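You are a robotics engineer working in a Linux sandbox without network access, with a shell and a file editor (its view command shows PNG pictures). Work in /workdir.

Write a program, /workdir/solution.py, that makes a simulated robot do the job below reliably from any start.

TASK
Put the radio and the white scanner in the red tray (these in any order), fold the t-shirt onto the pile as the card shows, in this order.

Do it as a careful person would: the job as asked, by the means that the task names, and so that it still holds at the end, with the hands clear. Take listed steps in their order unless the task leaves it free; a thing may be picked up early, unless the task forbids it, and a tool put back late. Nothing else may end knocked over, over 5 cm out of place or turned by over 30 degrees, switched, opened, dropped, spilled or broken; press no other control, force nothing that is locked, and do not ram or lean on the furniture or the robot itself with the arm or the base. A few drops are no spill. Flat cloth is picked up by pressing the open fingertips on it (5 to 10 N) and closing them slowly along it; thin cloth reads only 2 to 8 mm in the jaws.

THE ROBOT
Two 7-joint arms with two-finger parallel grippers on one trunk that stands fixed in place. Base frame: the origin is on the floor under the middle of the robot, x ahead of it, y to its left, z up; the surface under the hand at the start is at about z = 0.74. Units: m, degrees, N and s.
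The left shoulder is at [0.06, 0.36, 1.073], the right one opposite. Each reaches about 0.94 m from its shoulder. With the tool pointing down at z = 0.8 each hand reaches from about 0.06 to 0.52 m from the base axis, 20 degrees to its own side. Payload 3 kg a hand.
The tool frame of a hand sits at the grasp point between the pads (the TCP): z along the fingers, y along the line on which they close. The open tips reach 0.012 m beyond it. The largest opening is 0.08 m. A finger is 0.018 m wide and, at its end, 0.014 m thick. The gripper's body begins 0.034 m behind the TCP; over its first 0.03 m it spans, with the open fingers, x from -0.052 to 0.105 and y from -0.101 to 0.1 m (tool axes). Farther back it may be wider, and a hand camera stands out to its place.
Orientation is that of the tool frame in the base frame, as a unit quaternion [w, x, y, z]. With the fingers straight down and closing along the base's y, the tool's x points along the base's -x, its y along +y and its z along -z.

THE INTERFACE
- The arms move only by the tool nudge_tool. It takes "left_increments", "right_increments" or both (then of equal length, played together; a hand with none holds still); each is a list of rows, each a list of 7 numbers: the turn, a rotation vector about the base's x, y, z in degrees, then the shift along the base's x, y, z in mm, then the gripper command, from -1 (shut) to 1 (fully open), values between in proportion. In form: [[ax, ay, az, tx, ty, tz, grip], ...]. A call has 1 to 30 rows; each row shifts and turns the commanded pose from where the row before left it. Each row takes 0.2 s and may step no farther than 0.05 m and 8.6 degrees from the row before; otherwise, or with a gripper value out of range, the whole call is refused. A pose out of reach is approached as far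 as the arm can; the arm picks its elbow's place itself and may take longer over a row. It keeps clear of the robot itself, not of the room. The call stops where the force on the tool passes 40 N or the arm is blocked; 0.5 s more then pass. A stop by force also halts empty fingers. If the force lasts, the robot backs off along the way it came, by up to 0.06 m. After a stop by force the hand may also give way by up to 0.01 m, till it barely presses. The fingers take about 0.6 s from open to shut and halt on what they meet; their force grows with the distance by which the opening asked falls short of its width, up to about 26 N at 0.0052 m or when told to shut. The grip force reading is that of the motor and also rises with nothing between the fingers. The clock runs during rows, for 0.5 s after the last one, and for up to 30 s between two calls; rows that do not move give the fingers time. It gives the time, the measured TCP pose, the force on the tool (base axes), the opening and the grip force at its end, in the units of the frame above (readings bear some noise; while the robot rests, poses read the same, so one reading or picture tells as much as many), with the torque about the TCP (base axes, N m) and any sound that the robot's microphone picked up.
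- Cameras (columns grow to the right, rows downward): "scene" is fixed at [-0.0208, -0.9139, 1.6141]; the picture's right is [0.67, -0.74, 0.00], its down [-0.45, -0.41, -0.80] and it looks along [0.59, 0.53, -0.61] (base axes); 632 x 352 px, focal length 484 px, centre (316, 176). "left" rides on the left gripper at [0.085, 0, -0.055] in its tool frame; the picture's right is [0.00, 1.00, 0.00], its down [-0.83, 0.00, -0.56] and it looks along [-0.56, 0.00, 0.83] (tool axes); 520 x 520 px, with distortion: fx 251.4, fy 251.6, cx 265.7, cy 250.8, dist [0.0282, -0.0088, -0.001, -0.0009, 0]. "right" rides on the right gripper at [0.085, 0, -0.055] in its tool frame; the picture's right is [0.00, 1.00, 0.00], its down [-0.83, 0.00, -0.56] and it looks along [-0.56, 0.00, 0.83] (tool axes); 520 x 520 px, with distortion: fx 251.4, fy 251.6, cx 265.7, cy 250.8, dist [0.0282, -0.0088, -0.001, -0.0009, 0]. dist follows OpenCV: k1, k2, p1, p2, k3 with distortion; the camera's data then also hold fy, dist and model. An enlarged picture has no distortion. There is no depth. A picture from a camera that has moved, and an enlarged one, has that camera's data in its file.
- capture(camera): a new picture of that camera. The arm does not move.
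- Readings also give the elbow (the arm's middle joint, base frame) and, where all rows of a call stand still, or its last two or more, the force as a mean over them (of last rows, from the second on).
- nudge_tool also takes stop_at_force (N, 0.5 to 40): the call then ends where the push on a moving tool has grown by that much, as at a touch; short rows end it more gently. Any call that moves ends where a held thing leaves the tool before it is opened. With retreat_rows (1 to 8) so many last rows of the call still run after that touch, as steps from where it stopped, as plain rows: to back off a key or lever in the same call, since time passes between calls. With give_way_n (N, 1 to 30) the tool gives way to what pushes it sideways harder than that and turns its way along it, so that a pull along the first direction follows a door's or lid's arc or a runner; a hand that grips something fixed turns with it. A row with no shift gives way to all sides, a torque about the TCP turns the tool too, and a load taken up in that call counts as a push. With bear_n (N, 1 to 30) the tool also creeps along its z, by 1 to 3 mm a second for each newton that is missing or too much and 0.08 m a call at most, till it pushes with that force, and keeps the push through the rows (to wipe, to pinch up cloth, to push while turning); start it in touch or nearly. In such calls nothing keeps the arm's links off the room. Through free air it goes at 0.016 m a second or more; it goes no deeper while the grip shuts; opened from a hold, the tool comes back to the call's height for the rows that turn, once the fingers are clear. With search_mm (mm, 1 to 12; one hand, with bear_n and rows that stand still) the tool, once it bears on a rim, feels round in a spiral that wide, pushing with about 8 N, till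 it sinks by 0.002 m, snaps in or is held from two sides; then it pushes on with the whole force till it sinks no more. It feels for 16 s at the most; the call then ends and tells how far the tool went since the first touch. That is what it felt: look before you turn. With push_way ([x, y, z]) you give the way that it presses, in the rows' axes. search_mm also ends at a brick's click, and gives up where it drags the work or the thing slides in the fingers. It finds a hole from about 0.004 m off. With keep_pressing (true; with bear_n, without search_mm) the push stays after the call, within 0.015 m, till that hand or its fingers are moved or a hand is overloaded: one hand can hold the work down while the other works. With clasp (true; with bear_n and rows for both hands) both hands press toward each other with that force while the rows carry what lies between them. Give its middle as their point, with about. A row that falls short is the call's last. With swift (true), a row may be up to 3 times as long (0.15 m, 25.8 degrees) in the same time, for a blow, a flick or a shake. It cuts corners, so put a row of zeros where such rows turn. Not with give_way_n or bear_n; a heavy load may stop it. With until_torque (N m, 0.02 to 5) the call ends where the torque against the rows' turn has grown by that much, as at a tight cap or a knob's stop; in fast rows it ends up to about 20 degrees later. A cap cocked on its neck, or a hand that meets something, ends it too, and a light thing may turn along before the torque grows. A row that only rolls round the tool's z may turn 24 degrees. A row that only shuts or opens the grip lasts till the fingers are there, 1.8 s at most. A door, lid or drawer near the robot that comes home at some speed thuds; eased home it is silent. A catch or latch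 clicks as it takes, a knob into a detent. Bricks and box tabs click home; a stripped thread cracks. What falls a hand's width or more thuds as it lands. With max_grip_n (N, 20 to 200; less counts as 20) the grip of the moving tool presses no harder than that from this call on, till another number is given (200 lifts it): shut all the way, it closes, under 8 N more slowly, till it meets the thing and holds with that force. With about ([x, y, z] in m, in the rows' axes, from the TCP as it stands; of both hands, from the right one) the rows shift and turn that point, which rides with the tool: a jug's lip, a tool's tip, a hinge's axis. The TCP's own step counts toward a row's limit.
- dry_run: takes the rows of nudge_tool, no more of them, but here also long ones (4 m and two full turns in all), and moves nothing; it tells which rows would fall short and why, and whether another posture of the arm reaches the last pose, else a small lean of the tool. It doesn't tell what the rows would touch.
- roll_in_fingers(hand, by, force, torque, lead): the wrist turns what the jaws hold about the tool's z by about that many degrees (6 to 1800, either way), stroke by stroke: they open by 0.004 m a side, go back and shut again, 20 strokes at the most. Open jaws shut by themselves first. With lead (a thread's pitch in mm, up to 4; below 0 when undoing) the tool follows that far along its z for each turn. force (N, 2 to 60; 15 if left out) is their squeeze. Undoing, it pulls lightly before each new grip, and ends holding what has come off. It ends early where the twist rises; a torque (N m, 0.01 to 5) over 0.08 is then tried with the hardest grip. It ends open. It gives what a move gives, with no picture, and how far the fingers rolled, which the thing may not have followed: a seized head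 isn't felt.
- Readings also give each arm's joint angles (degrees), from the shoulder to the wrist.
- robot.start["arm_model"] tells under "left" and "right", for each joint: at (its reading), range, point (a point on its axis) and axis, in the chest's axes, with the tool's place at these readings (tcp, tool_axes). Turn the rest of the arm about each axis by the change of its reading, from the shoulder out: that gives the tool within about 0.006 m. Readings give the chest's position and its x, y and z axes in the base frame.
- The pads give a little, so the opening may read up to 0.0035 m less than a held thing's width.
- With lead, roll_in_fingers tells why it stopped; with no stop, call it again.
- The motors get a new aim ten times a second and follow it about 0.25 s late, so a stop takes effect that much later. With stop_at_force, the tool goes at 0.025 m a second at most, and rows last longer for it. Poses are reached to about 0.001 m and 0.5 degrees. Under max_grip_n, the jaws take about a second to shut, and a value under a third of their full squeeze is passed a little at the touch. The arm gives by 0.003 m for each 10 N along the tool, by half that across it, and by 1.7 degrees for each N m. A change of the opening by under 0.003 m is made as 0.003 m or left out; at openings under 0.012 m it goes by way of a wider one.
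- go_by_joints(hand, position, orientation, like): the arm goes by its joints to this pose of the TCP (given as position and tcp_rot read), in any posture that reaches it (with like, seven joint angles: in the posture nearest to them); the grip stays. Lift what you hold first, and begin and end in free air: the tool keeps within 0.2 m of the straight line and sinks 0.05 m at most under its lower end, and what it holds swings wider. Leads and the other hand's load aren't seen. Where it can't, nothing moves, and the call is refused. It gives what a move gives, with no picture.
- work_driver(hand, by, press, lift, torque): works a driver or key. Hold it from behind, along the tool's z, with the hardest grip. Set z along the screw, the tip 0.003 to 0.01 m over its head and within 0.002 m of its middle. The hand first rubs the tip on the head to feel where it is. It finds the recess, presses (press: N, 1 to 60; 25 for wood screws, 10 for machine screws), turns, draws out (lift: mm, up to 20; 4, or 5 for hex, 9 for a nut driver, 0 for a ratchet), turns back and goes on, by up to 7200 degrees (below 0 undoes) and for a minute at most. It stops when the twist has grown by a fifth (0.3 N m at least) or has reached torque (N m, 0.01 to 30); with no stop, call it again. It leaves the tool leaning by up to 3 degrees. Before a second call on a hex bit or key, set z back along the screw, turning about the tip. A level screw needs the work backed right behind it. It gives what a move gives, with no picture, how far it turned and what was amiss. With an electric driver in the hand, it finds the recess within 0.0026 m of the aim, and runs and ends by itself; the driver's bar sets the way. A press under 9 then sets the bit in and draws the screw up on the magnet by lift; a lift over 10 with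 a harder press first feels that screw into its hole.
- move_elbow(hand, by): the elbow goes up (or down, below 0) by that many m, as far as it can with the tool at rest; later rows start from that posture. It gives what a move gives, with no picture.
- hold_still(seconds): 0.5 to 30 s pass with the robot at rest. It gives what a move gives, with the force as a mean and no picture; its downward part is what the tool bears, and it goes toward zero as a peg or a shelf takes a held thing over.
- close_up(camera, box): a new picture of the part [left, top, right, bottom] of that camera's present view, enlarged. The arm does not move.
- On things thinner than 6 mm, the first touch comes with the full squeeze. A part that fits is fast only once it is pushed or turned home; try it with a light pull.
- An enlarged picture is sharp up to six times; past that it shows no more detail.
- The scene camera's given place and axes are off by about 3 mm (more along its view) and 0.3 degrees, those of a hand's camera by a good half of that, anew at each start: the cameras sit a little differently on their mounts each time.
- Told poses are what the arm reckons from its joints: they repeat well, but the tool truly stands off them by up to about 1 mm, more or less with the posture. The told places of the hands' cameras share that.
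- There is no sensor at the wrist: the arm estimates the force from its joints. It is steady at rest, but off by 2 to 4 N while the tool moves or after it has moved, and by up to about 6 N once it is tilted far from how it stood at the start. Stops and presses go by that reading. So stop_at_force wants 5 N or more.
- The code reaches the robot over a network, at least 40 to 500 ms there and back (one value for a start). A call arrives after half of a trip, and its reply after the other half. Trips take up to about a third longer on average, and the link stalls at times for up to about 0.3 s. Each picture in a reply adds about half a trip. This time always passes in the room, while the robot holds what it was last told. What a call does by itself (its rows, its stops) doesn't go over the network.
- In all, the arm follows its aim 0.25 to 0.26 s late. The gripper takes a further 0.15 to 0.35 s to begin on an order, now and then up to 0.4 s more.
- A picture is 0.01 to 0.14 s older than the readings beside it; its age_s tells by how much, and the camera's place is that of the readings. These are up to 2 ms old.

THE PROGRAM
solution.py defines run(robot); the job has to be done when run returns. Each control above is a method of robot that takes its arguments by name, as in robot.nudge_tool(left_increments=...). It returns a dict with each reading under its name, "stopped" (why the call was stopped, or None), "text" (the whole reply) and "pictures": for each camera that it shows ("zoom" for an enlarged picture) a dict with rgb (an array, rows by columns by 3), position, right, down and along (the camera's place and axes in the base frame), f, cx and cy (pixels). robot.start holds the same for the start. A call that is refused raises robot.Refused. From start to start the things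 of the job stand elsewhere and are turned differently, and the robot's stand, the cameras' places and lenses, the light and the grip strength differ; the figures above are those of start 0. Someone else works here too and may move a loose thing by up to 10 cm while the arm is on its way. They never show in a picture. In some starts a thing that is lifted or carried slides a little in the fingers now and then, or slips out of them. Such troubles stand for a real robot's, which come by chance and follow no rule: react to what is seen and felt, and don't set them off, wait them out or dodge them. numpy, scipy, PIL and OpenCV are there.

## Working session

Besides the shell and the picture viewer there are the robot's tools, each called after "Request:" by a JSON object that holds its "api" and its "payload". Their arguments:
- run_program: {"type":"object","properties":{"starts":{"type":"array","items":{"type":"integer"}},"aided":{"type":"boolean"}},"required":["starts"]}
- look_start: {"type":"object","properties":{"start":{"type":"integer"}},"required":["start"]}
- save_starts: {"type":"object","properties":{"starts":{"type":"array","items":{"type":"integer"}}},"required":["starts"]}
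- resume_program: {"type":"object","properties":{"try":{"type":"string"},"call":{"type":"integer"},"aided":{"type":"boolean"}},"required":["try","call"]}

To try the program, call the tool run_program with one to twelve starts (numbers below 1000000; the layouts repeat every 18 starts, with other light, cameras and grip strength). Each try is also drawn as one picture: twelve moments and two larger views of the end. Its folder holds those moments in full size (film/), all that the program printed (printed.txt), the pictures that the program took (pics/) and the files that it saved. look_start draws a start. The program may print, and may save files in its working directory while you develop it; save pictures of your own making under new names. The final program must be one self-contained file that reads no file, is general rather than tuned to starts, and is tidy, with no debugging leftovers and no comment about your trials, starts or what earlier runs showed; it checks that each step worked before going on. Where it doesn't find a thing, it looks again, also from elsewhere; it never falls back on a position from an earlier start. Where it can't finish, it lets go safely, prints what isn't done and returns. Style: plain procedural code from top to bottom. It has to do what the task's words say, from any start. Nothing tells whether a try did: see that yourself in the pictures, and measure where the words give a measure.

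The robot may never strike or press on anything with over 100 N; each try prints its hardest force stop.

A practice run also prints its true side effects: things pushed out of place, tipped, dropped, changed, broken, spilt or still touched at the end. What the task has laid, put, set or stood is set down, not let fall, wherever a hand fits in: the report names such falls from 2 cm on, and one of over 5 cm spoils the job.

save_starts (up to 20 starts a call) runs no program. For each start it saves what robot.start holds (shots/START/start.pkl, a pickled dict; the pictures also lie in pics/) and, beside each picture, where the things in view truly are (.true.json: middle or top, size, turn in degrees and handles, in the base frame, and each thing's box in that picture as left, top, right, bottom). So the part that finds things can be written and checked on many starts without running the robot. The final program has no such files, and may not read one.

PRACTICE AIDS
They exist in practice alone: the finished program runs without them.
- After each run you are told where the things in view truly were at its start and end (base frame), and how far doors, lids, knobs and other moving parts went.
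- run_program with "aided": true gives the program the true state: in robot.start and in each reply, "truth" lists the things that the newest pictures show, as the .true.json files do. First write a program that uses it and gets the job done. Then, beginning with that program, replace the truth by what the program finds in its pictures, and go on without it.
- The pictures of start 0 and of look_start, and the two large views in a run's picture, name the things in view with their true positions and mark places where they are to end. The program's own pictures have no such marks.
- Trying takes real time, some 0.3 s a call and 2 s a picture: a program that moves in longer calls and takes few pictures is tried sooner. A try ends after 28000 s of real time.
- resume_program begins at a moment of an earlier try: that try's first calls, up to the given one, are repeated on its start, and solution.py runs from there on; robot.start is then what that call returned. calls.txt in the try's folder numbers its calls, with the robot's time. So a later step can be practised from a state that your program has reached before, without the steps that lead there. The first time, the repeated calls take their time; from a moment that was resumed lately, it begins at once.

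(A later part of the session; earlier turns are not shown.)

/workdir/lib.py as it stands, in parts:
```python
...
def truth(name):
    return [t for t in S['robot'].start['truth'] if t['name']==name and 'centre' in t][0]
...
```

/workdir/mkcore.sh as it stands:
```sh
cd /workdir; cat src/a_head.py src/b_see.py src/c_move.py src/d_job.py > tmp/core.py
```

```bash
cd /workdir; sed -n 460,850p solution.py; cat src/z_dev.py
```

```text
def look_at_tray(name):
    """The tray, the named thing, and the other one if it is in view."""
    def find(picture):
        things = {each: find_thing(picture, each) for each in SIZE}
        tray, thing = find_tray(picture), things.pop(name)
        return (tray, thing, *things.values()) if tray and thing else None

    return search("left", [now["table_edge"] + 0.26, 0.2], find, f"the {name} and the tray")


def lies_in(tray, thing, name, margin):
    """Whether all four corners of the thing are so far inside the tray's outline."""
    along, across = heading(thing.yaw) * SIZE[name][0], heading(thing.yaw + 90) * SIZE[name][1]
    corners = [thing.middle + a * along + b * across for a in (-0.5, 0.5) for b in (-0.5, 0.5)]
    return contains(tray, np.array(corners), -margin).all()


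def holds_thing():
    return now["opening"]["left"] == 0 and now["readings"]["left_opening"] > 0.015


def pick_up(name, thing):
    """Grip the thing, unless a last look from just above shows that it has been moved."""
    yaw = nearest_turn(thing.yaw, -60)
    go("left", to(thing.middle, 0.9, facing(yaw)))
    thing = find_thing(capture("left"), name) or thing
    move(left=[to(thing.middle, TABLE + 0.075, facing(nearest_turn(thing.yaw, yaw)))])
    seen = find_thing(capture("left"), name) or thing
    if not contains(thing._replace(length=0.05, width=0.02), seen.middle):
        return False
    if move(left=[Pose(opening=SIZE[name][1] + 0.024), to(thing.middle, TABLE + 0.017)],
            stop_at_force=10):
        move(left=[Pose(opening=0)])
    return holds_thing()


def stow(name):
    """Set one thing down in a free half of the tray, carrying it low in case it slips."""
    for tries_left in range(8, -1, -1):
        tray, thing, other = look_at_tray(name)
        if lies_in(tray, thing, name, 0.009 if tries_left > 3 else 0):
            return tray
        require(tries_left, f"the {name} does not get into the tray")
        if other and contains(tray, other.middle):
            side = (tray.middle - other.middle) @ heading(tray.yaw)
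        else:
            side = (thing.middle - tray.middle) @ heading(tray.yaw)
        place = tray.middle + heading(tray.yaw) * np.copysign(0.057, side)
        across = facing(nearest_turn(tray.yaw + 90, -90))
        if pick_up(name, thing):
            move(left=[to(position("left"), TABLE + 0.06), to(place, TABLE + 0.06, across)])
            move(left=[Pose()])
        if holds_thing():
            move(left=[to(position("left"), TABLE + 0.021)], stop_at_force=8)
        move(left=[Pose(opening=max(now["readings"]["left_opening"], SIZE[name][1] + 0.014))])
        move(left=[to(position("left"), 0.83), to(position("left"), 0.92, opening=OPEN)])


# ---------------------------------------------------------------- the t-shirt

def look_at_shirt(target, pile, z=TABLE + 0.003):
    """The cells that the shirt covers."""
    patch = search("right", target, lambda picture: find_shirt(picture, pile, z), "the t-shirt")
    return GRID[patch]


def lean_to_reach(hand, xy):
    """How far the fingertips have to lean outward to get to a spot on the table."""
    return np.interp(length(xy - SHOULDER[hand]), [0.77, 0.84, 0.87], [0, 20, 35])


def unmoved(hand, patch, spot):
    """Whether the cloth around a spot, as the hand sees it now, still lies as in the patch."""
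    view, shown = top_view(capture(hand), TABLE + 0.003)
    near = shown & (np.linalg.norm(GRID - spot, axis=-1) < 0.06)
    return not near.any() or np.mean(is_blue(view)[near] != patch[near]) < 0.15


def fold_over(start, goal, turn, last_turn, last_z=TABLE + 0.028, angles=(45, 80, 110, 140, 165)):
    """Waypoints that carry an edge of the cloth over in a flattened half circle."""
    middle, radius = (start + goal) / 2, length(goal - start) / 2
    return [to(middle + (start - middle) * heading(angle)[0],
               TABLE + 0.017 + 0.85 * radius * heading(angle)[1] + 0.008 * angle / 180,
               blend(turn, last_turn, angle / 180))
            for angle in angles] + [to(goal, last_z, last_turn)]


def take_sleeve_and_hem(pile):
    """The right hand takes the leftmost sleeve, the left hand the nearest corner of the hem.

    Returns how much lower than usual the sleeve had to be taken to be within reach."""
    def find(picture):
        patch = find_shirt(picture, pile)
        corners = [None] if patch is None else [corner(patch, 90), corner(patch, 180)]
        return (patch, *corners) if all(corners) else None

    for _ in range(4):
        patch, sleeve, hem = search("right", [now["table_edge"] + 0.3, -0.2], find,
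                                    "the t-shirt's sleeve and hem")
        hold = sleeve.tip + 0.015 * sleeve.ahead + 0.104 * sleeve.behind
        lower = max(0, length(hold - SHOULDER["right"]) - 0.868)
        hold += lower * sleeve.ahead
        yaw = bearing(sleeve.behind) + 58
        turn = facing(yaw, lean_to_reach("right", hold), yaw)
        move(right=[to(hold - 0.06 * heading(yaw), 0.92, turn)])
        if not unmoved("right", patch, hold):
            continue
        if pinch(TABLE + 0.0135, 0.05, right=(hold, turn)):
            break
        let_go()
    require(holds_cloth("right"), "the sleeve cannot be pinched")

    hold = hem.tip + 0.016 * hem.ahead + 0.03 * hem.behind
    turn = facing(min(bearing(hem.behind), bearing(hold - SHOULDER["left"]) + 100))
    move(right=[by("right", [0, 0], 0.08), to(sleeve.tip - [0.05, 0.44], 1.04, facing(-60))],
         left=[to([0.45, 0.35], 1.05), to(hold + [0, 0.26], 0.92, turn, 0.05)])
    require(pinch(TABLE + 0.0135, 0.05, left=(hold, turn)), "the hem cannot be pinched")
    return lower


def spread_and_fold_far_side(hem_y, width, lower):
    """Let the shirt hang out, draw it flat across the table and fold the held side back.

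    Like the next two folds, it returns roughly where the shirt's middle then lies."""
    hang_x = max(0.255, now["table_edge"] - 0.02)
    middle_x = max(0.345, now["table_edge"] + 0.06) + BODY_WIDTH / 2
    hem = np.array([middle_x + HEM_HOLD_OUT, hem_y - 0.03])
    sleeve = np.array([middle_x + SLEEVE_HOLD_OUT - 0.5 * lower,
                       hem[1] - HOLDS_APART + 0.85 * lower])
    higher = sleeve[0] - hem[0]
    move(left=[by("left", [0, 0.02], 0.1), to([hang_x + 0.14, hem[1] - 0.12], 1.1, facing(-45)),
               to([hang_x, hem[1]], 1.4, facing(-90)), to([hang_x, hem[1]], 1.28)],
         right=[by("right", [0, 0], 0.03), to([hang_x + 0.27, sleeve[1] - 0.05], 1.25),
                to([hang_x + 0.03, sleeve[1]], 1.4 + higher, facing(-90)),
                to([hang_x + 0.03, sleeve[1]], 1.28 + higher)])
    require(holds_cloth("left") and holds_cloth("right"), "the t-shirt slipped out")

    paths = {}
    for hand, hold, short in (("left", hem, 0.01 - 2 * TAPER), ("right", sleeve, 0.013)):
        turn = facing(-90, np.interp(length(hold - SHOULDER[hand]), [0.85, 0.93], [30, 58]), 0)
        goal = np.array([2 * middle_x + width - hold[0] + short, hold[1]])
        paths[hand] = [to(hold - [0.24, 0], 1.0), to(hold - [0.025, 0], 0.85, turn),
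                       *fold_over(hold, goal, turn, facing(-90, 20, 0), angles=(80, 110, 140, 165))]
    require(move(stride=0.035, **paths), "the t-shirt cannot be laid out")
    release([-0.02, 0])
    return np.array([middle_x, hem_y - SHIRT_LENGTH / 2])


def fold_near_side(middle, width, pile):
    """Fold the near side and its sleeve in, first drawing the shirt nearer if it lies far."""
    points = look_at_shirt(middle - [0.09, -0.02], pile)
    far = edge(points, 0, 0.1)
    yaw = far.outward
    ahead, up = heading(yaw), heading(yaw - 90)
    lower_part = end_part(end_part(points, yaw + 90, 0.25), yaw + 180, 0.2)
    side, hem = edge(lower_part, yaw + 180), edge(lower_part, yaw + 90)
    hem_hold = meet(side, hem, 0.017, 0.03)
    require(abs(far.offset - hem_hold @ ahead - (BODY_WIDTH + width) / 2) < 0.07,
            "the t-shirt does not lie flat")
    sleeve_x = far.offset - width - 0.135
    shoulder = np.interp(sleeve_x, *outline_side(points, yaw - 90))
    sleeve_hold = sleeve_x * ahead + (shoulder - 0.022) * up

    turn = facing(yaw - 90)
    move(left=[to(hem_hold + [0.05, 0], 0.9, turn, 0.05)],
         right=[to(sleeve_hold + [0.05, 0], 0.9, turn, 0.05)])
    require(pinch(TABLE + 0.0135, 0.05, left=(hem_hold, turn), right=(sleeve_hold, turn)),
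            "the near side cannot be pinched")

    far_x = (far.offset - middle[1] * ahead[1]) / ahead[0]
    nearer = far_x - FOLD_MAX_X if far_x > FOLD_MAX_X + 0.015 else 0
    paths = {}
    for hand, hold, short, z in (("left", hem_hold, -4 * TAPER, 0.028),
                                 ("right", sleeve_hold, 0.018, 0.032)):
        goal = hold + (2 * (far.offset - width - hold @ ahead) - short - nearer) * ahead
        start = hold - nearer * ahead
        paths[hand] = [to(hold, TABLE + 0.022), to(start, TABLE + 0.022)] if nearer else []
        paths[hand] += fold_over(start, goal, turn, facing(yaw - 90, 20, 180), TABLE + z)
    require(move(stride=0.03, **paths), "the near side cannot be folded over")
    release([0.02, 0])
    return np.array([far_x - nearer - width / 2, middle[1]])


def sides_of(points):
    """The near and far edges of the folded shirt and the direction across it."""
    near, far = edge(points, 180), edge(points, 0)
    return near, far, (near.outward - 180 + far.outward) / 2


def fold_hem_up(middle, fold_y, pile):
    """Draw the shirt along by its hem till the fold will come at fold_y, then lay the hem back."""
    points = look_at_shirt(middle, pile, TABLE + 0.005)
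    near, far, yaw = sides_of(points)
    require(abs(near.offset + far.offset - pile.width) < 0.04, "the sides are not folded in well")
    lower_part = end_part(points, yaw + 90, 0.15)
    hem = edge(lower_part, yaw + 90)
    far_hold, near_hold = (meet(edge(lower_part, yaw + side), hem, 0.016, 0.025)
                           for side in (0, 180))
    ahead, down = heading(yaw), heading(yaw + 90)

    # The slight lean keeps the outer fingertip on the table, to get under all the layers.
    far_turn, near_turn = facing(yaw - 180, 4, yaw - 90), facing(yaw, 4, yaw - 90)
    move(left=[to(far_hold + [-0.13, 0.11], 1.0, facing(-90), 0.064), to(far_hold, 0.88, far_turn)],
         right=[to(near_hold - [0, 0.34], 1.0, near_turn, 0.064), to(near_hold - [0, 0.25], 0.92)])
    require(pinch(TABLE + 0.015, 0.064, 0.0035, left=(far_hold, far_turn)),
            "the hem cannot be pinched")

    # The left hand leans out of the right one's way, high enough to clear what is in the tray.
    move(left=[to(far_hold, 0.785), to(far_hold - 0.003 * ahead, 0.8, facing(yaw - 180, 35, -90))],
         right=[Pose(), to(near_hold - [0, 0.02], 0.83)])
    require(pinch(TABLE + 0.015, 0.064, 0.0035, right=(near_hold, near_turn)),
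            "the hem cannot be pinched")

    flap = SHIRT_LENGTH - pile.length - 0.025  # from the holds to the fold
    to_fold = fold_y - (far_hold + near_hold)[1] / 2
    paths = {}
    for hand, hold, short, turn, last_turn in (
            ("left", far_hold, 0.028, None, facing(yaw - 180, 25, -80)),
            ("right", near_hold, 0.018, facing(yaw, 30, 90), facing(yaw, 35, 60))):
        drawn = hold + down * (to_fold + flap - 0.102)
        goal = hold + down * (to_fold - flap + short) - 0.014 * ahead
        paths[hand] = [to(hold, 0.84, turn), to((hold + drawn) / 2, 0.98), to(drawn, 1.03),
                       to(drawn - 0.2 * down, 1.04), to(goal + 0.2 * down, 0.97),
                       to(goal + 0.06 * down, 0.86, last_turn), to(goal, 0.785)]
    require(move(stride=0.033, **paths), "the hem cannot be folded up")
    set_fingers(paths, 0.03)
    move(stride=0.03, right=[by("right", -0.025 * down, 0.005), by("right", -0.05 * down, 0.05),
                             by("right", [-0.03, -0.15], 0.15, opening=OPEN)])
    release(-0.025 * down, hands=["left"])
    return np.array([middle[0], fold_y - pile.length / 2])


def slide_pile(pile, goal, lean=0):
    """Push the pile sideways with both fingertips; leaning, they reach under the shirt on top."""
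    way = np.sign(goal.middle[1] - pile.middle[1])

    def beside(box, gap, z):
        toward = box.yaw + 90 * way
        xy = box.middle - heading(toward) * (pile.width / 2 + 0.014 + gap)
        return to(xy, z, facing(box.yaw + 90, lean or -lean_to_reach("right", xy), toward), OPEN)

    z = TABLE + (0.0165 if lean else 0.019)
    move(right=[beside(pile, 0.022, 0.95), beside(pile, 0.022, 0.8)])
    require(move(right=[beside(pile, 0.022, z)], stop_at_force=12),
            "there is no room beside the pile")
    for _ in range(6):
        arrived = move(right=[beside(goal, 0, z)], stop_at_force=20)
        move(right=[to(position("right")[:2] - [0, 0.02 * way], z)])
        if arrived:
            break
    move(right=[by("right", [0, -0.03 * way], 0.18)])
    require(arrived, "the pile does not slide")


def place_beside(points, home):
    """Where the pile can be pushed to, next to the shirt, for the left hand to reach over it."""
    for nearer in np.arange(0, 0.2, 0.01):
        y = points[:, 1].min() - 0.025 - home.width / 2 - 0.3 * nearer
        yaw = bearing([y - home.middle[1], nearer])
        place = home._replace(middle=np.array([home.middle[0] - nearer, y]), yaw=yaw)
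        far_end = place.middle + heading(yaw) * (home.length / 2 + 0.02)
        if length(far_end + heading(yaw + 90) * 0.12 - SHOULDER["left"]) < 0.905:
            break
    return place


def turn_over_onto(pile, points):
    """Lift the folded shirt by its fold and lay it on the pile face up, collar end first."""
    near, far, yaw = sides_of(points)
    fold = edge(points, yaw + 90)
    near_hold, far_hold = (meet(side, fold, 0.018, 0.023) for side in (near, far))
    far_turn = facing(yaw, lean_to_reach("right", far_hold) + 3, yaw)
    move(left=[to(near_hold, 0.9, facing(yaw), 0.05)],
         right=[to(far_hold - [0.02, 0.28], 1.0, far_turn, 0.05)])
    require(pinch(TABLE + 0.018, 0.05, 0.0045, left=(near_hold, facing(yaw))),
            "the fold cannot be pinched")
    move(left=[to(near_hold, 0.785), to(near_hold + [0.002, 0], 0.795, facing(yaw, 28, yaw - 60))],
         right=[Pose(), to(far_hold, 0.84)])
    require(pinch(TABLE + 0.018, 0.05, 0.0045, right=(far_hold, far_turn)),
            "the fold cannot be pinched")

    # While it hangs the hands come closer: bowed, the shirt keeps its layers together.
    start, half = (near_hold + far_hold) / 2, length(far_hold - near_hold) / 2 + 0.003
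    up, ahead = heading(yaw - 90), heading(pile.yaw)
    front = pile.middle - ahead * (pile.length / 2 - 0.006)
    lifted, hanging = start + 0.26 * up, front + (pile.length + 0.014) * ahead
    inward = np.interp(front[0], [0.25, 0.32], [35, 0])
    paths = {"left": [], "right": []}
    for xy, z, turned, closer, left_lean, right_lean in (
            (start + 0.02 * up, 0.85, 0, 0, (30, -75), (20, 60)),
            (start + 0.12 * up, 1.02, 0, 0.5, (30, -75), (20, 60)),
            (lifted, 1.17, 0, 1, (30, -75), (20, 60)),
            ((lifted + hanging) / 2, 1.17, 0.5, 1, (42, -60), (22, 70)),
            (hanging, 1.15, 1, 1, (55, -45), (25, 70)),
            (front + 0.27 * ahead, 1.05, 1, 1, (45, -50), (25, 70)),
            (front + 0.13 * ahead, 0.94, 1, 0.5, (30, -65), (22, 80)),
            (front + 0.065 * ahead, 0.85, 1, 0, (22, -90 - inward), (18, 90 + inward)),
            (front + 0.033 * ahead, 0.808, 1, 0, (22, -90 - inward), (18, 90 + inward))):
        across = yaw + turned * (pile.yaw - 90 - yaw)
        out = (half - closer * 0.02) * heading(across)
        paths["left"].append(to(xy - out, z, facing(across, *left_lean)))
        paths["right"].append(to(xy + out, z, facing(across, *right_lean)))
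    move(stride=0.036, **{hand: path[:5] for hand, path in paths.items()})
    require(holds_cloth("left") and holds_cloth("right"), "the t-shirt slipped out")
    require(move(stride=0.025, **{hand: path[5:] for hand, path in paths.items()}),
            "the t-shirt cannot be laid on the pile")
    release(-0.05 * ahead, 0.04, 0.01)


def look_at_pile(pile):
    """The cells that the pile and the shirt on it cover."""
    patch = search("right", pile.middle, lambda picture: find_on_pile(picture, pile), "the pile")
    return GRID[patch]


def side_bulge(points, pile, outward):
    """How far something stands out from one side of the pile, which way, and where it ends."""
    along, out = outline_side(points - pile.middle, outward)
    most, way = np.argmax(out), heading(outward)
    return (out[most] - min(np.median(out), pile.width / 2 + 0.008), way,
            pile.middle + along[most] * heading(outward + 90) + out[most] * way)


def tuck_in(pile):
    """Push in what sticks out at the sides; tell whether the shirt then lies neatly on the pile."""
    for tries_left in range(3, -1, -1):
        points = look_at_pile(pile)
        bulge, way, tip = max((side_bulge(points, pile, pile.yaw + side) for side in (90, -90)),
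                              key=lambda found: found[0])
        if not (0.012 < bulge < 0.06 and tries_left):
            return bulge < 0.015 and contains(pile, points, 0.035).all()

        # Down beside the bulge, in to the pile's rim, up a little and in over the rim.
        rim = tip - way * ((tip - pile.middle) @ way - pile.width / 2)
        move(right=[to(tip + 0.024 * way, 0.9, facing(pile.yaw + 90), 0.02),
                    to(tip + 0.024 * way, PILE_TOP + 0.005)])
        move(stride=0.012, right=[to(rim + 0.019 * way, PILE_TOP + 0.005),
                                  to(rim + 0.016 * way, PILE_TOP + 0.015),
                                  to(tip - (bulge + 0.007) * way, PILE_TOP + 0.015),
                                  to(rim + 0.04 * way, PILE_TOP + 0.017)])
        move(right=[by("right", 0.01 * way, 0.12, opening=OPEN)])


def fold_shirt(tray):
    """The four steps of the card, done in the room between the tray and the pile."""
    home = search("right", [now["table_edge"] + 0.24, -0.63], find_pile, "the pile")
    tray_y = tray.middle[1] - tray.width / 2
    room = tray_y - (home.middle[1] + home.width / 2)
    width = home.width - 0.004

    lower = take_sleeve_and_hem(home)
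    middle = spread_and_fold_far_side(tray_y - np.clip(room - 0.66, 0.03, 0.045), width, lower)
    middle = fold_near_side(middle, width, home)
    middle = fold_hem_up(middle, min(FOLD_MAX_Y, tray_y - 0.035), home)
    points = look_at_shirt(middle, home, TABLE + 0.01)

    home = search("right", home.middle, find_pile, "the pile")
    pile = place_beside(points, home)
    slide_pile(home, pile)
    try:
        shirt_y = points[:, 1].min() - 0.012
        pile = search("right", pile.middle, lambda picture: find_pile(picture, shirt_y), "the pile")
        turn_over_onto(pile, points)
        neat = tuck_in(pile)
    finally:
        let_go()
        slide_pile(pile, home, 24)
    require(contains(home, look_at_pile(home), 0.05).all(), "the pile is not back at its place")
    require(neat, "the t-shirt does not lie neatly on the pile")


def run(robot):
    now.update(robot=robot, readings=robot.start, opening={"left": OPEN, "right": OPEN})
    to_do = ["the radio in the tray", "the scanner in the tray", "the t-shirt folded on its pile"]
    try:
        now["table_edge"] = search("left", [0.5, 0.2], find_table_edge, "the table's edge")
        for name in SIZE:
            stow(name)
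            to_do.pop(0)
        tray = stow("radio")  # only looks, unless the scanner has pushed the radio out of place
        fold_shirt(tray)
    except Exception as problem:  # whatever went wrong, the hands must end empty and clear
        let_go()
        print(f"Not done: {', '.join(to_do)} ({problem}).")


# ======== development tail (not part of the final program)
import os as _os, sys as _sys, time as _time, json as _json
K = int(_os.getcwd().split('start')[-1].split('_')[0])
_t0 = _time.time()
def note(*a): print(*a, file=open('log.txt', 'a'))
def _fmt(v):
    if isinstance(v, np.ndarray): return str(np.round(v, 4).tolist()) if v.size < 8 else 'arr%s' % (v.shape,)
    if isinstance(v, (tuple, list)): return '(' + ' '.join(_fmt(x) for x in v) + ')'
    if isinstance(v, (float, np.floating)): return '%.4f' % v
    return 'pic' if isinstance(v, dict) else type(v).__name__ if isinstance(v, Rotation) else str(v)
def _where():
    f = _sys._getframe(2); names = []
    while f:
        n = f.f_code.co_name
        if n not in ('play', 'move', 'call', 'w', 'run', '_run', 'fold_shirt') and not n.startswith('<') and f.f_globals is globals(): names.append('%s:%d' % (n[:12], f.f_lineno))
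        f = f.f_back
    return '/'.join(names[::-1][:1] + names[:1][:len(names) - 1])
class _Spy:
    def __init__(s, robot): s.robot = robot; s.start = robot.start; s.Refused = robot.Refused; s.n = 0
    def __getattr__(s, name):
        def call(**kw):
            try: r = getattr(s.robot, name)(**kw)
            except s.Refused as e:
                note('   REFUSED', _where(), name, str(e)[:200]); raise
            s.n += 1
            if name == 'capture':
                note('%3d %-28s PIC %s' % (s.n, _where(), kw['camera']))
                for t in r.get('truth', []): open('truth.txt', 'a').write(_json.dumps([s.n, t]) + '\n')
            elif name != 'dry_run':
                note('%3d %-28s t=%.0f/%.0f' % (s.n, _where(), r['clock'], _time.time() - _t0), *['%s %s F%s o%.4f' % (h[0], np.round(r[h + '_position'], 3), r[h + '_wrist_force'], r[h + '_opening']) for h in SHOULDER if h + '_increments' in kw or kw.get('hand') == h], 'STOP ' + r['stopped'][:160] if r['stopped'] else '')
                if 'out of reach' in r['text']: note('   SHORT', ' | '.join(l.replace('hand out of reach, approached as far as the arm can', '') for l in r['text'].split('\n') if 'out of reach' in l)[:300], r['left_joint angles'], r['right_joint angles'])
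            return r
        return call
def _watch(name):
    f = globals()[name]
    def w(*a, **k):
        v = f(*a, **k); note('      %s%s -> %s' % (name, _fmt([x for x in a if isinstance(x, (str, int, float, Box))]), _fmt(v))); return v
    globals()[name] = w
for _n in 'find_table_edge find_tray find_thing find_pile corner unmoved sides_of take_sleeve_and_hem spread_and_fold_far_side fold_near_side fold_hem_up place_beside side_bulge tuck_in'.split(): _watch(_n)
_run = run
def run(robot):
    spy = _Spy(robot)
    _json.dump(robot.start.get('truth'), open('truth0.json', 'w'))
    if 'vary' in globals(): vary(K)
    globals().get('main', _run)(spy)
    if 'truth' in robot.start and 'home' in now: side_view(now['home'])
    spy.capture(camera='scene')
def side_view(home):
    go('right', to(home.middle + [-0.02, 0.27], 0.86, facing(-90, 45, -90)))
    capture('right')
_fp = find_pile
def find_pile(*a):
    v = _fp(*a)
    if v is not None: now.setdefault('home', v)
    return v
V = dict(hs=0.03, hi=0.015, ho=0.045, fs=0.02, fi=0.013, fo=0.042)
```

```bash
cd /workdir; ls runs | grep '^040'; cat met.py; cat neck.py; cat chk.py
```

```text
040_start1100
040_start1101
040_start1102
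040_start1103
040_start1104
040_start1105
040_start1106
040_start1108
040_start1110
import sys,glob,json,re,numpy as np
# met.py run : compact outcome per try (aided runs)
for d in sorted(glob.glob(f'runs/{sys.argv[1]}_start*'),key=lambda s:int(s.split('start')[-1])):
    k=int(d.split('start')[-1]); log=open(d+'/log.txt').read(); L=log.split('\n')
    var=re.search(r'VAR (.*)',log); var=' '.join('%g'%(float(x)*(1000 if abs(float(x))<1 else 1)) for x in re.findall(r': (-?[\d.]+)',var[1])) if var else ''
    def op(tag,n):
        l=[x for x in L if tag in x and re.search(r' l \[.* r \[',x) and 'o0.00' in x]
        return '/'.join('%.0f'%(float(x)*1e4) for x in re.findall(r' o(0\.\d+)',l[n])) if l else '-'
    out='%d L%d [%s] hem %s fold %s stops %d short %d'%(k,k%18,var,op('fold_hem_up',-1),op('turn_over',-1),log.count('STOP'),log.count('SHORT'))
    try: T=[json.loads(l) for l in open(d+'/truth.txt')]
    except FileNotFoundError: T=[]
    S=[(n,t) for n,t in T if t['name']=='blue t-shirt']; P=[(n,t) for n,t in T if t['name'].startswith('folded') and t['centre'][2]>0.76]
    if S and P and P[-1][0]>=S[-1][0]-2:
        s,p,p0=S[-1][1],P[-1][1],P[0][1]; a=np.radians(p['yaw']+90); R=np.array([[np.cos(a),np.sin(a)],[-np.sin(a),np.cos(a)]])
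        f=lambda q:(R@(np.array(q[:2])-p['centre'][:2])*1000).round().astype(int).tolist()
        c=sorted(map(f,s['corners']),key=lambda q:(q[0]>0,q[1]))
        out+='\n    corners %s neck %s own %s top %.0f | pile moved %s %.0f'%(c,f(s['neck']),[f(q) for q in s['own_corners']],(s['top_z']-0.779)*1000,((np.array(p['centre'])-p0['centre'])[:2]*1000).round(),p['yaw']-p0['yaw'])
    print(out.replace(', ',','),open(d+'/printed.txt').read().strip()[-120:])
import sys,glob,json,re,numpy as np
hd=lambda a:np.array([np.cos(np.radians(a)),np.sin(np.radians(a))])
A=[]
for d in [d for r in sys.argv[1:] for d in sorted(glob.glob(f'runs/{r}_start*'))]:
    T=[json.loads(l) for l in open(d+'/truth.txt')]; L=open(d+'/log.txt').read().split('\n'); out=[]; n=0
    S=[(k,t) for k,t in T if t['name']=='blue t-shirt']
    for l in L:
        if re.match(r'\s*\d+ ',l): n=int(l.split()[0])
        m=re.match(r'\s+sides_of\(\) -> \(\((\S+) (\S+)\) \((\S+) (\S+)\) (\S+)\)',l)
        if m:
            a,o,b,p,y=map(float,m.groups()); s=[t for k,t in S if k<=n][-1]; q=np.array(s['neck'][:2])
            dn,df=o-q@hd(a),p-q@hd(b); out+=[(df-dn)/2*1000,(df+dn)*1000,b-a+180,y]
    if len(out)<8: continue
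    P=[t for k,t in T if t['name'].startswith('folded') and t['centre'][2]>0.76][-1]; s=S[-1][1]; e=hd(P['yaw']+180)
    out+=[(np.array(s['neck'][:2])-P['centre'][:2])@e*1000]
    if abs(out[-1])<100: A.append(out); print(d[5:],np.round(out,0).astype(int).tolist())
print(np.mean(A,0).round(1),np.std(A,0).round(1))
import sys,glob
sys.path.insert(0,'tmp'); import core as C
from vis import *
# chk.py run out : shirt after the turn-over, in the frame of the bare pile (red), +25 mm (yellow)
run,out=sys.argv[1:3]; ims=[]; res=0.0011
for d in sorted(glob.glob(f'runs/{run}_start*'),key=lambda s:int(s.split('start')[-1])):
    k=int(d.split('start')[-1])
    C.now.pop('table_edge',None); C.now['table_edge']=e=C.find_table_edge(load(sorted(glob.glob(d+'/pics/*_left.png'))[1]))
    F=sorted(glob.glob(d+'/pics/*_right.png')); P=[p for p in map(load,F[-9:]) if p['position'][2]>1.1]
    def area(p):
        v,s=C.top_view(p,0.76); return (C.is_blue(v)&s&(C.GRID[...,0]<e+0.62)&(C.GRID[...,0]>e-0.05)&(C.GRID[...,1]<0.2)).sum()*4e-6
    i=max(j for j,p in enumerate(P) if area(p)>0.14)
    P=[p for p in P]
    if i>=len(P)-2: print(k,'no turn-over'); continue
    pile=C.find_pile(P[i]) or C.find_pile(P[i],C.GRID[C.find_shirt(P[i-2],C.find_pile(P[i-1]),0.75)][:,1].min()-0.012); a,b=C.heading(pile.yaw),C.heading(pile.yaw+90)
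    U,W=np.meshgrid(np.arange(.225,-.225,-res),np.arange(.2,-.2,-res),indexing='ij'); XY=pile.middle+U[...,None]*a+W[...,None]*b
    uv=project(P[-2],np.dstack([XY,np.full(U.shape,0.787)])).astype(np.float32)
    im=cv2.remap(P[-2]['rgb'][:,:,::-1],uv[...,0],uv[...,1],cv2.INTER_CUBIC).astype(np.float32)
    im=(im*150/np.median(im[190:230,100:260,0][im[190:230,100:260,2]<120])*1.15).clip(0,255).astype(np.uint8)
    px=lambda u,w:(int((.2-w)/res),int((.225-u)/res))
    for m,c in ((0,(0,0,255)),(0.025,(0,200,255))): cv2.rectangle(im,px(pile.length/2+m,pile.width/2+m),px(-pile.length/2-m,-pile.width/2-m),c,1)
    cv2.line(im,px(.225,0),px(.16,0),(0,0,255),1)
    pts=C.GRID[C.find_on_pile(P[-2],pile)]-pile.middle
    o=[(pts@v).max()-h for v,h in ((a,pile.length/2),(-a,pile.length/2),(b,pile.width/2),(-b,pile.width/2))]
    home=C.find_pile(P[i-1]); end=C.find_pile(P[-1])
    print(k,'L%d'%(k%18),'over far/near/left/right',np.round(np.array(o)*1000).astype(int).tolist(),'tucks',len(P)-3-i,'pile back',None if not(home and end) else ((end.middle-home.middle)*1000).round().tolist())
    cv2.putText(im,'%d (L%d)'%(k,k%18),(30,im.shape[0]-4),0,0.5,(0,120,0),2); ims.append(im)
rows=[np.hstack(ims[i:i+4]) for i in range(0,len(ims),4)]
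W=max(r.shape[1] for r in rows)
cv2.imwrite(out,np.vstack([np.pad(r,((0,0),(0,W-r.shape[1]),(0,0))) for r in rows]))
```

```bash
cd /workdir; cat > tmp/pat.py <<'EOF'
import sys,glob,json,re,numpy as np
for d in sorted(glob.glob(f'runs/{sys.argv[1]}_start*'),key=lambda s:int(s.split('start')[-1])):
    T=[json.loads(l) for l in open(d+'/truth.txt')]; L=open(d+'/log.txt').read().split('\n'); n=0
    S=[(k,t) for k,t in T if t['name']=='blue t-shirt']; P=[(k,t) for k,t in T if t['name'].startswith('folded') and t['centre'][2]>0.76]
    print(d)
    def show(tag,n):
        s=[t for k,t in S if k<=n][-1]; p=[t for k,t in P if k<=n][-1]
        a=np.radians(p['yaw']+90); R=np.array([[np.cos(a),np.sin(a)],[-np.sin(a),np.cos(a)]])
        f=lambda q:(R@(np.array(q[:2])-p['centre'][:2])*1000).round().astype(int).tolist()
        c=sorted(map(f,s['corners']),key=lambda q:(q[0]>0,q[1]))
        print('   %-7s top %.0f corners %s neck %s'%(tag,(s['top_z']-0.779)*1000,c,f(s['neck'])))
    for l in L:
        if re.match(r'\s*\d+ ',l): n=int(l.split()[0])
        if l.startswith('STATE'): show(l.split()[1],n)
    show('end',n)
EOF
python3 tmp/pat.py 040; python3 - <<'EOF'
import json
T=[json.loads(l) for l in open('/workdir/runs/040_start1100/truth.txt')]
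s=[t for k,t in T if t['name']=='blue t-shirt'][-1]
print({k:(v if len(str(v))<200 else '...') for k,v in s.items()})
EOF
```

```text
runs/040_start1100
{'name': 'blue t-shirt', 'centre': [0.423, -0.75, 0.794], 'corners': [[0.261, -0.628, 0.789], [0.282, -0.892, 0.797], [0.597, -0.856, 0.78], [0.576, -0.613, 0.78]], 'top_z': 0.815, 'own_corners': [[0.552, -0.711, 0.781], [0.578, -0.811, 0.782], [0.508, -0.826, 0.804], [0.489, -0.692, 0.797]], 'lies_open': 0.27, 'neck': [0.598, -0.751, 0.781]}Traceback (most recent call last):
  File "/workdir/tmp/pat.py", line 14, in <module>
    if l.startswith('STATE'): show(l.split()[1],n)
                              ~~~~^^^^^^^^^^^^^^^^
  File "/workdir/tmp/pat.py", line 7, in show
    s=[t for k,t in S if k<=n][-1]; p=[t for k,t in P if k<=n][-1]
                                      ~~~~~~~~~~~~~~~~~~~~~~~~^^^^
IndexError: list index out of range
```

```bash
cd /workdir; python3 - <<'EOF'
import json
T=[json.loads(l) for l in open('/workdir/runs/040_start1100/truth.txt')]
for k,t in T:
    if t['name'].startswith('folded') : print(k,t['name'],t['centre'],t.get('yaw'))
EOF
```

```text
142 folded blue t-shirt [0.445, -0.744, 0.769] -88.0
142 folded blue t-shirt [0.459, -0.746, 0.749] -89.0
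143 folded blue t-shirt [0.445, -0.744, 0.769] -88.0
143 folded blue t-shirt [0.459, -0.746, 0.749] -89.0
```

```bash
cd /workdir; python3 - <<'EOF'
import json,glob
for d in sorted(glob.glob('runs/040_start*')):
    T=[json.loads(l) for l in open(d+'/truth.txt')]
    print(d,len(T),sorted({k for k,t in T}))
EOF
grep -n "STATE\|PIC" runs/040_start1100/log.txt | tail -20
```

```text
runs/040_start1100 104 [3, 5, 7, 9, 18, 20, 22, 24, 33, 35, 38, 40, 42, 57, 67, 84, 86, 93, 108, 114, 129, 140, 142, 143]
runs/040_start1101 118 [3, 5, 7, 9, 17, 19, 21, 30, 32, 34, 36, 45, 47, 50, 52, 54, 69, 79, 96, 98, 105, 120, 135, 146, 157, 159, 160]
runs/040_start1102 138 [3, 5, 7, 9, 18, 20, 22, 24, 33, 35, 38, 40, 42, 57, 67, 84, 86, 93, 108, 119, 125, 136, 138, 139]
runs/040_start1103 128 [3, 5, 7, 9, 18, 20, 22, 24, 33, 35, 38, 40, 42, 57, 67, 84, 86, 93, 108, 114, 129, 140, 142, 143]
runs/040_start1104 138 [3, 5, 7, 9, 18, 20, 22, 24, 33, 35, 38, 40, 42, 57, 67, 84, 86, 93, 108, 123, 134, 145, 147, 148]
runs/040_start1105 158 [3, 5, 7, 9, 17, 19, 21, 30, 32, 34, 36, 45, 47, 50, 52, 54, 69, 79, 96, 98, 105, 120, 131, 137, 150, 152, 153]
runs/040_start1106 143 [3, 5, 7, 9, 18, 20, 22, 24, 33, 35, 38, 40, 42, 57, 67, 84, 86, 93, 108, 113, 119, 134, 145, 147, 148]
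runs/040_start1108 138 [3, 5, 7, 9, 18, 20, 22, 24, 33, 35, 38, 40, 42, 57, 67, 84, 86, 93, 108, 119, 125, 136, 138, 139]
runs/040_start1110 134 [3, 5, 7, 9, 18, 20, 22, 24, 33, 35, 38, 40, 42, 57, 67, 84, 86, 93, 108, 123, 134, 145, 147, 148]
37: 24 stow:509/capture:390         PIC left
47: 33 stow:499/capture:390         PIC left
52: 35 stow:499/capture:390         PIC left
58: 38 search:408/capture:390       PIC right
61: 40 take_sleeve_:557/capture:390 PIC right
65: 42 take_sleeve_:565/capture:390 PIC right
83: 57 fold_near_si:610/capture:390 PIC right
94: 67 fold_hem_up:651/capture:390  PIC right
113: 84 look_at_shir:522/capture:390 PIC right
115: 86 search:408/capture:390       PIC right
124: 93 search:408/capture:390       PIC right
141:108 tuck_in:905/capture:390      PIC right
145:STATE before
151:114 tuck_in:927/capture:390      PIC right
152:STATE pull
167:129 tuck_in:927/capture:390      PIC right
168:STATE pat
179:140 look_at_pile:771/capture:390 PIC right
181:142 side_view:895/capture:390    PIC right
182:143                              PIC scene
```

```bash
cd /workdir; cat > tmp/pat.py <<'EOF'
import sys,glob,json,re,numpy as np
for d in sorted(glob.glob(f'runs/{sys.argv[1]}_start*'),key=lambda s:int(s.split('start')[-1])):
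    T=[json.loads(l) for l in open(d+'/truth.txt')]; L=open(d+'/log.txt').read().split('\n'); n=0
    S=[(k,t) for k,t in T if t['name']=='blue t-shirt']
    print(d)
    ref=[]
    def show(tag,n):
        s=[t for k,t in S if k<=n][-1]
        if not ref: ref.append(np.mean(s['corners'],0))
        f=lambda q:((np.array(q[:2])-ref[0][:2])*1000).round().astype(int).tolist()
        c=sorted(map(f,s['corners']),key=lambda q:(q[0]>0,q[1]))
        print('   %-7s top %.0f cz %.0f corners %s neck %s'%(tag,(s['top_z']-0.779)*1000,(s['centre'][2]-.779)*1000,c,f(s['neck'])))
    for l in L:
        if re.match(r'\s*\d+ ',l): n=int(l.split()[0])
        if l.startswith('STATE'): show(l.split()[1],n)
EOF
python3 tmp/pat.py 040
```

```text
runs/040_start1100
   before  top 43 cz 17 corners [[-153, -148], [-170, 114], [176, -97], [146, 130]] neck [165, -8]
   pull    top 37 cz 16 corners [[-149, -148], [-166, 115], [170, -110], [149, 132]] neck [166, -7]
   pat     top 36 cz 15 corners [[-144, -149], [-166, 115], [170, -111], [150, 130]] neck [166, -7]
runs/040_start1101
   before  top 49 cz 17 corners [[-128, -159], [-204, 79], [183, -60], [148, 140]] neck [154, 59]
   pat     top 42 cz 15 corners [[-126, -158], [-200, 81], [185, -60], [153, 140]] neck [158, 59]
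   spread  top 42 cz 15 corners [[-125, -158], [-201, 82], [185, -60], [153, 140]] neck [158, 59]
runs/040_start1102
   before  top 39 cz 14 corners [[-154, -135], [-163, 125], [166, -124], [151, 136]] neck [170, -1]
   spread  top 35 cz 13 corners [[-154, -135], [-162, 125], [167, -124], [145, 142]] neck [171, -1]
   pull    top 36 cz 13 corners [[-152, -135], [-161, 125], [169, -124], [153, 136]] neck [172, -1]
runs/040_start1103
   before  top 41 cz 15 corners [[-155, -137], [-171, 114], [177, -115], [148, 138]] neck [177, 14]
   pull    top 43 cz 15 corners [[-150, -137], [-167, 114], [179, -115], [151, 138]] neck [177, 14]
   pat     top 43 cz 14 corners [[-149, -137], [-167, 114], [179, -114], [152, 137]] neck [178, 15]
runs/040_start1104
   before  top 39 cz 15 corners [[-154, -156], [-176, 118], [192, -90], [138, 130]] neck [167, -15]
   pat     top 38 cz 14 corners [[-149, -156], [-175, 118], [193, -89], [138, 130]] neck [170, -14]
   spread  top 38 cz 14 corners [[-149, -156], [-175, 119], [193, -89], [138, 130]] neck [170, -14]
runs/040_start1105
   before  top 41 cz 15 corners [[-159, -137], [-162, 127], [167, -116], [153, 127]] neck [170, 7]
   spread  top 41 cz 14 corners [[-158, -137], [-168, 121], [168, -115], [153, 127]] neck [170, 7]
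   pull    top 41 cz 14 corners [[-154, -136], [-162, 122], [171, -117], [158, 127]] neck [179, 6]
runs/040_start1106
   before  top 41 cz 16 corners [[-155, -132], [-164, 119], [170, -116], [151, 129]] neck [174, 7]
   pull    top 39 cz 15 corners [[-151, -135], [-159, 121], [172, -116], [153, 130]] neck [176, 7]
   pat     top 39 cz 14 corners [[-149, -134], [-158, 121], [172, -116], [154, 128]] neck [178, 6]
runs/040_start1108
   before  top 44 cz 16 corners [[-151, -130], [-172, 115], [166, -107], [159, 122]] neck [176, 4]
   spread  top 41 cz 15 corners [[-151, -130], [-172, 115], [165, -109], [160, 123]] neck [176, 5]
   pull    top 40 cz 14 corners [[-151, -130], [-171, 115], [166, -110], [160, 123]] neck [176, 5]
runs/040_start1110
   before  top 41 cz 15 corners [[-154, -134], [-159, 128], [161, -125], [154, 129]] neck [174, 2]
   pat     top 40 cz 13 corners [[-152, -134], [-156, 129], [163, -125], [156, 126]] neck [176, 2]
   spread  top 40 cz 13 corners [[-152, -134], [-156, 129], [163, -125], [156, 127]] neck [176, 3]
```

```bash
cd /workdir; sh mkcore.sh; python3 chk.py 039 tmp/fin.png
```

```text
1038 L12 over far/near/left/right [-5, 13, -1, -1] tucks 1 pile back [-3.0, -8.0]
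1039 L13 over far/near/left/right [9, 0, 1, 0] tucks 0 pile back [-17.0, 1.0]
1040 L14 over far/near/left/right [-5, 8, 2, 5] tucks 0 pile back [-2.0, -3.0]
1042 L16 over far/near/left/right [5, 1, 4, -1] tucks 0 pile back [3.0, 3.0]
1043 L17 over far/near/left/right [0, 5, 4, 3] tucks 0 pile back [6.0, -3.0]
1045 L1 over far/near/left/right [7, 4, 3, 4] tucks 0 pile back [8.0, -7.0]
1046 L2 over far/near/left/right [12, 5, 2, -1] tucks 0 pile back [10.0, -0.0]
1047 L3 over far/near/left/right [2, 6, 1, 17] tucks 0 pile back [-7.0, -12.0]
1049 L5 over far/near/left/right [9, 0, 5, 7] tucks 0 pile back [8.0, -8.0]
1051 L7 over far/near/left/right [11, 2, 2, -2] tucks 0 pile back [-1.0, -2.0]
1052 L8 over far/near/left/right [-6, 6, 4, 14] tucks 0 pile back [-0.0, -9.0]
1053 L9 over far/near/left/right [-3, 11, -2, 3] tucks 0 pile back [2.0, -6.0]
```

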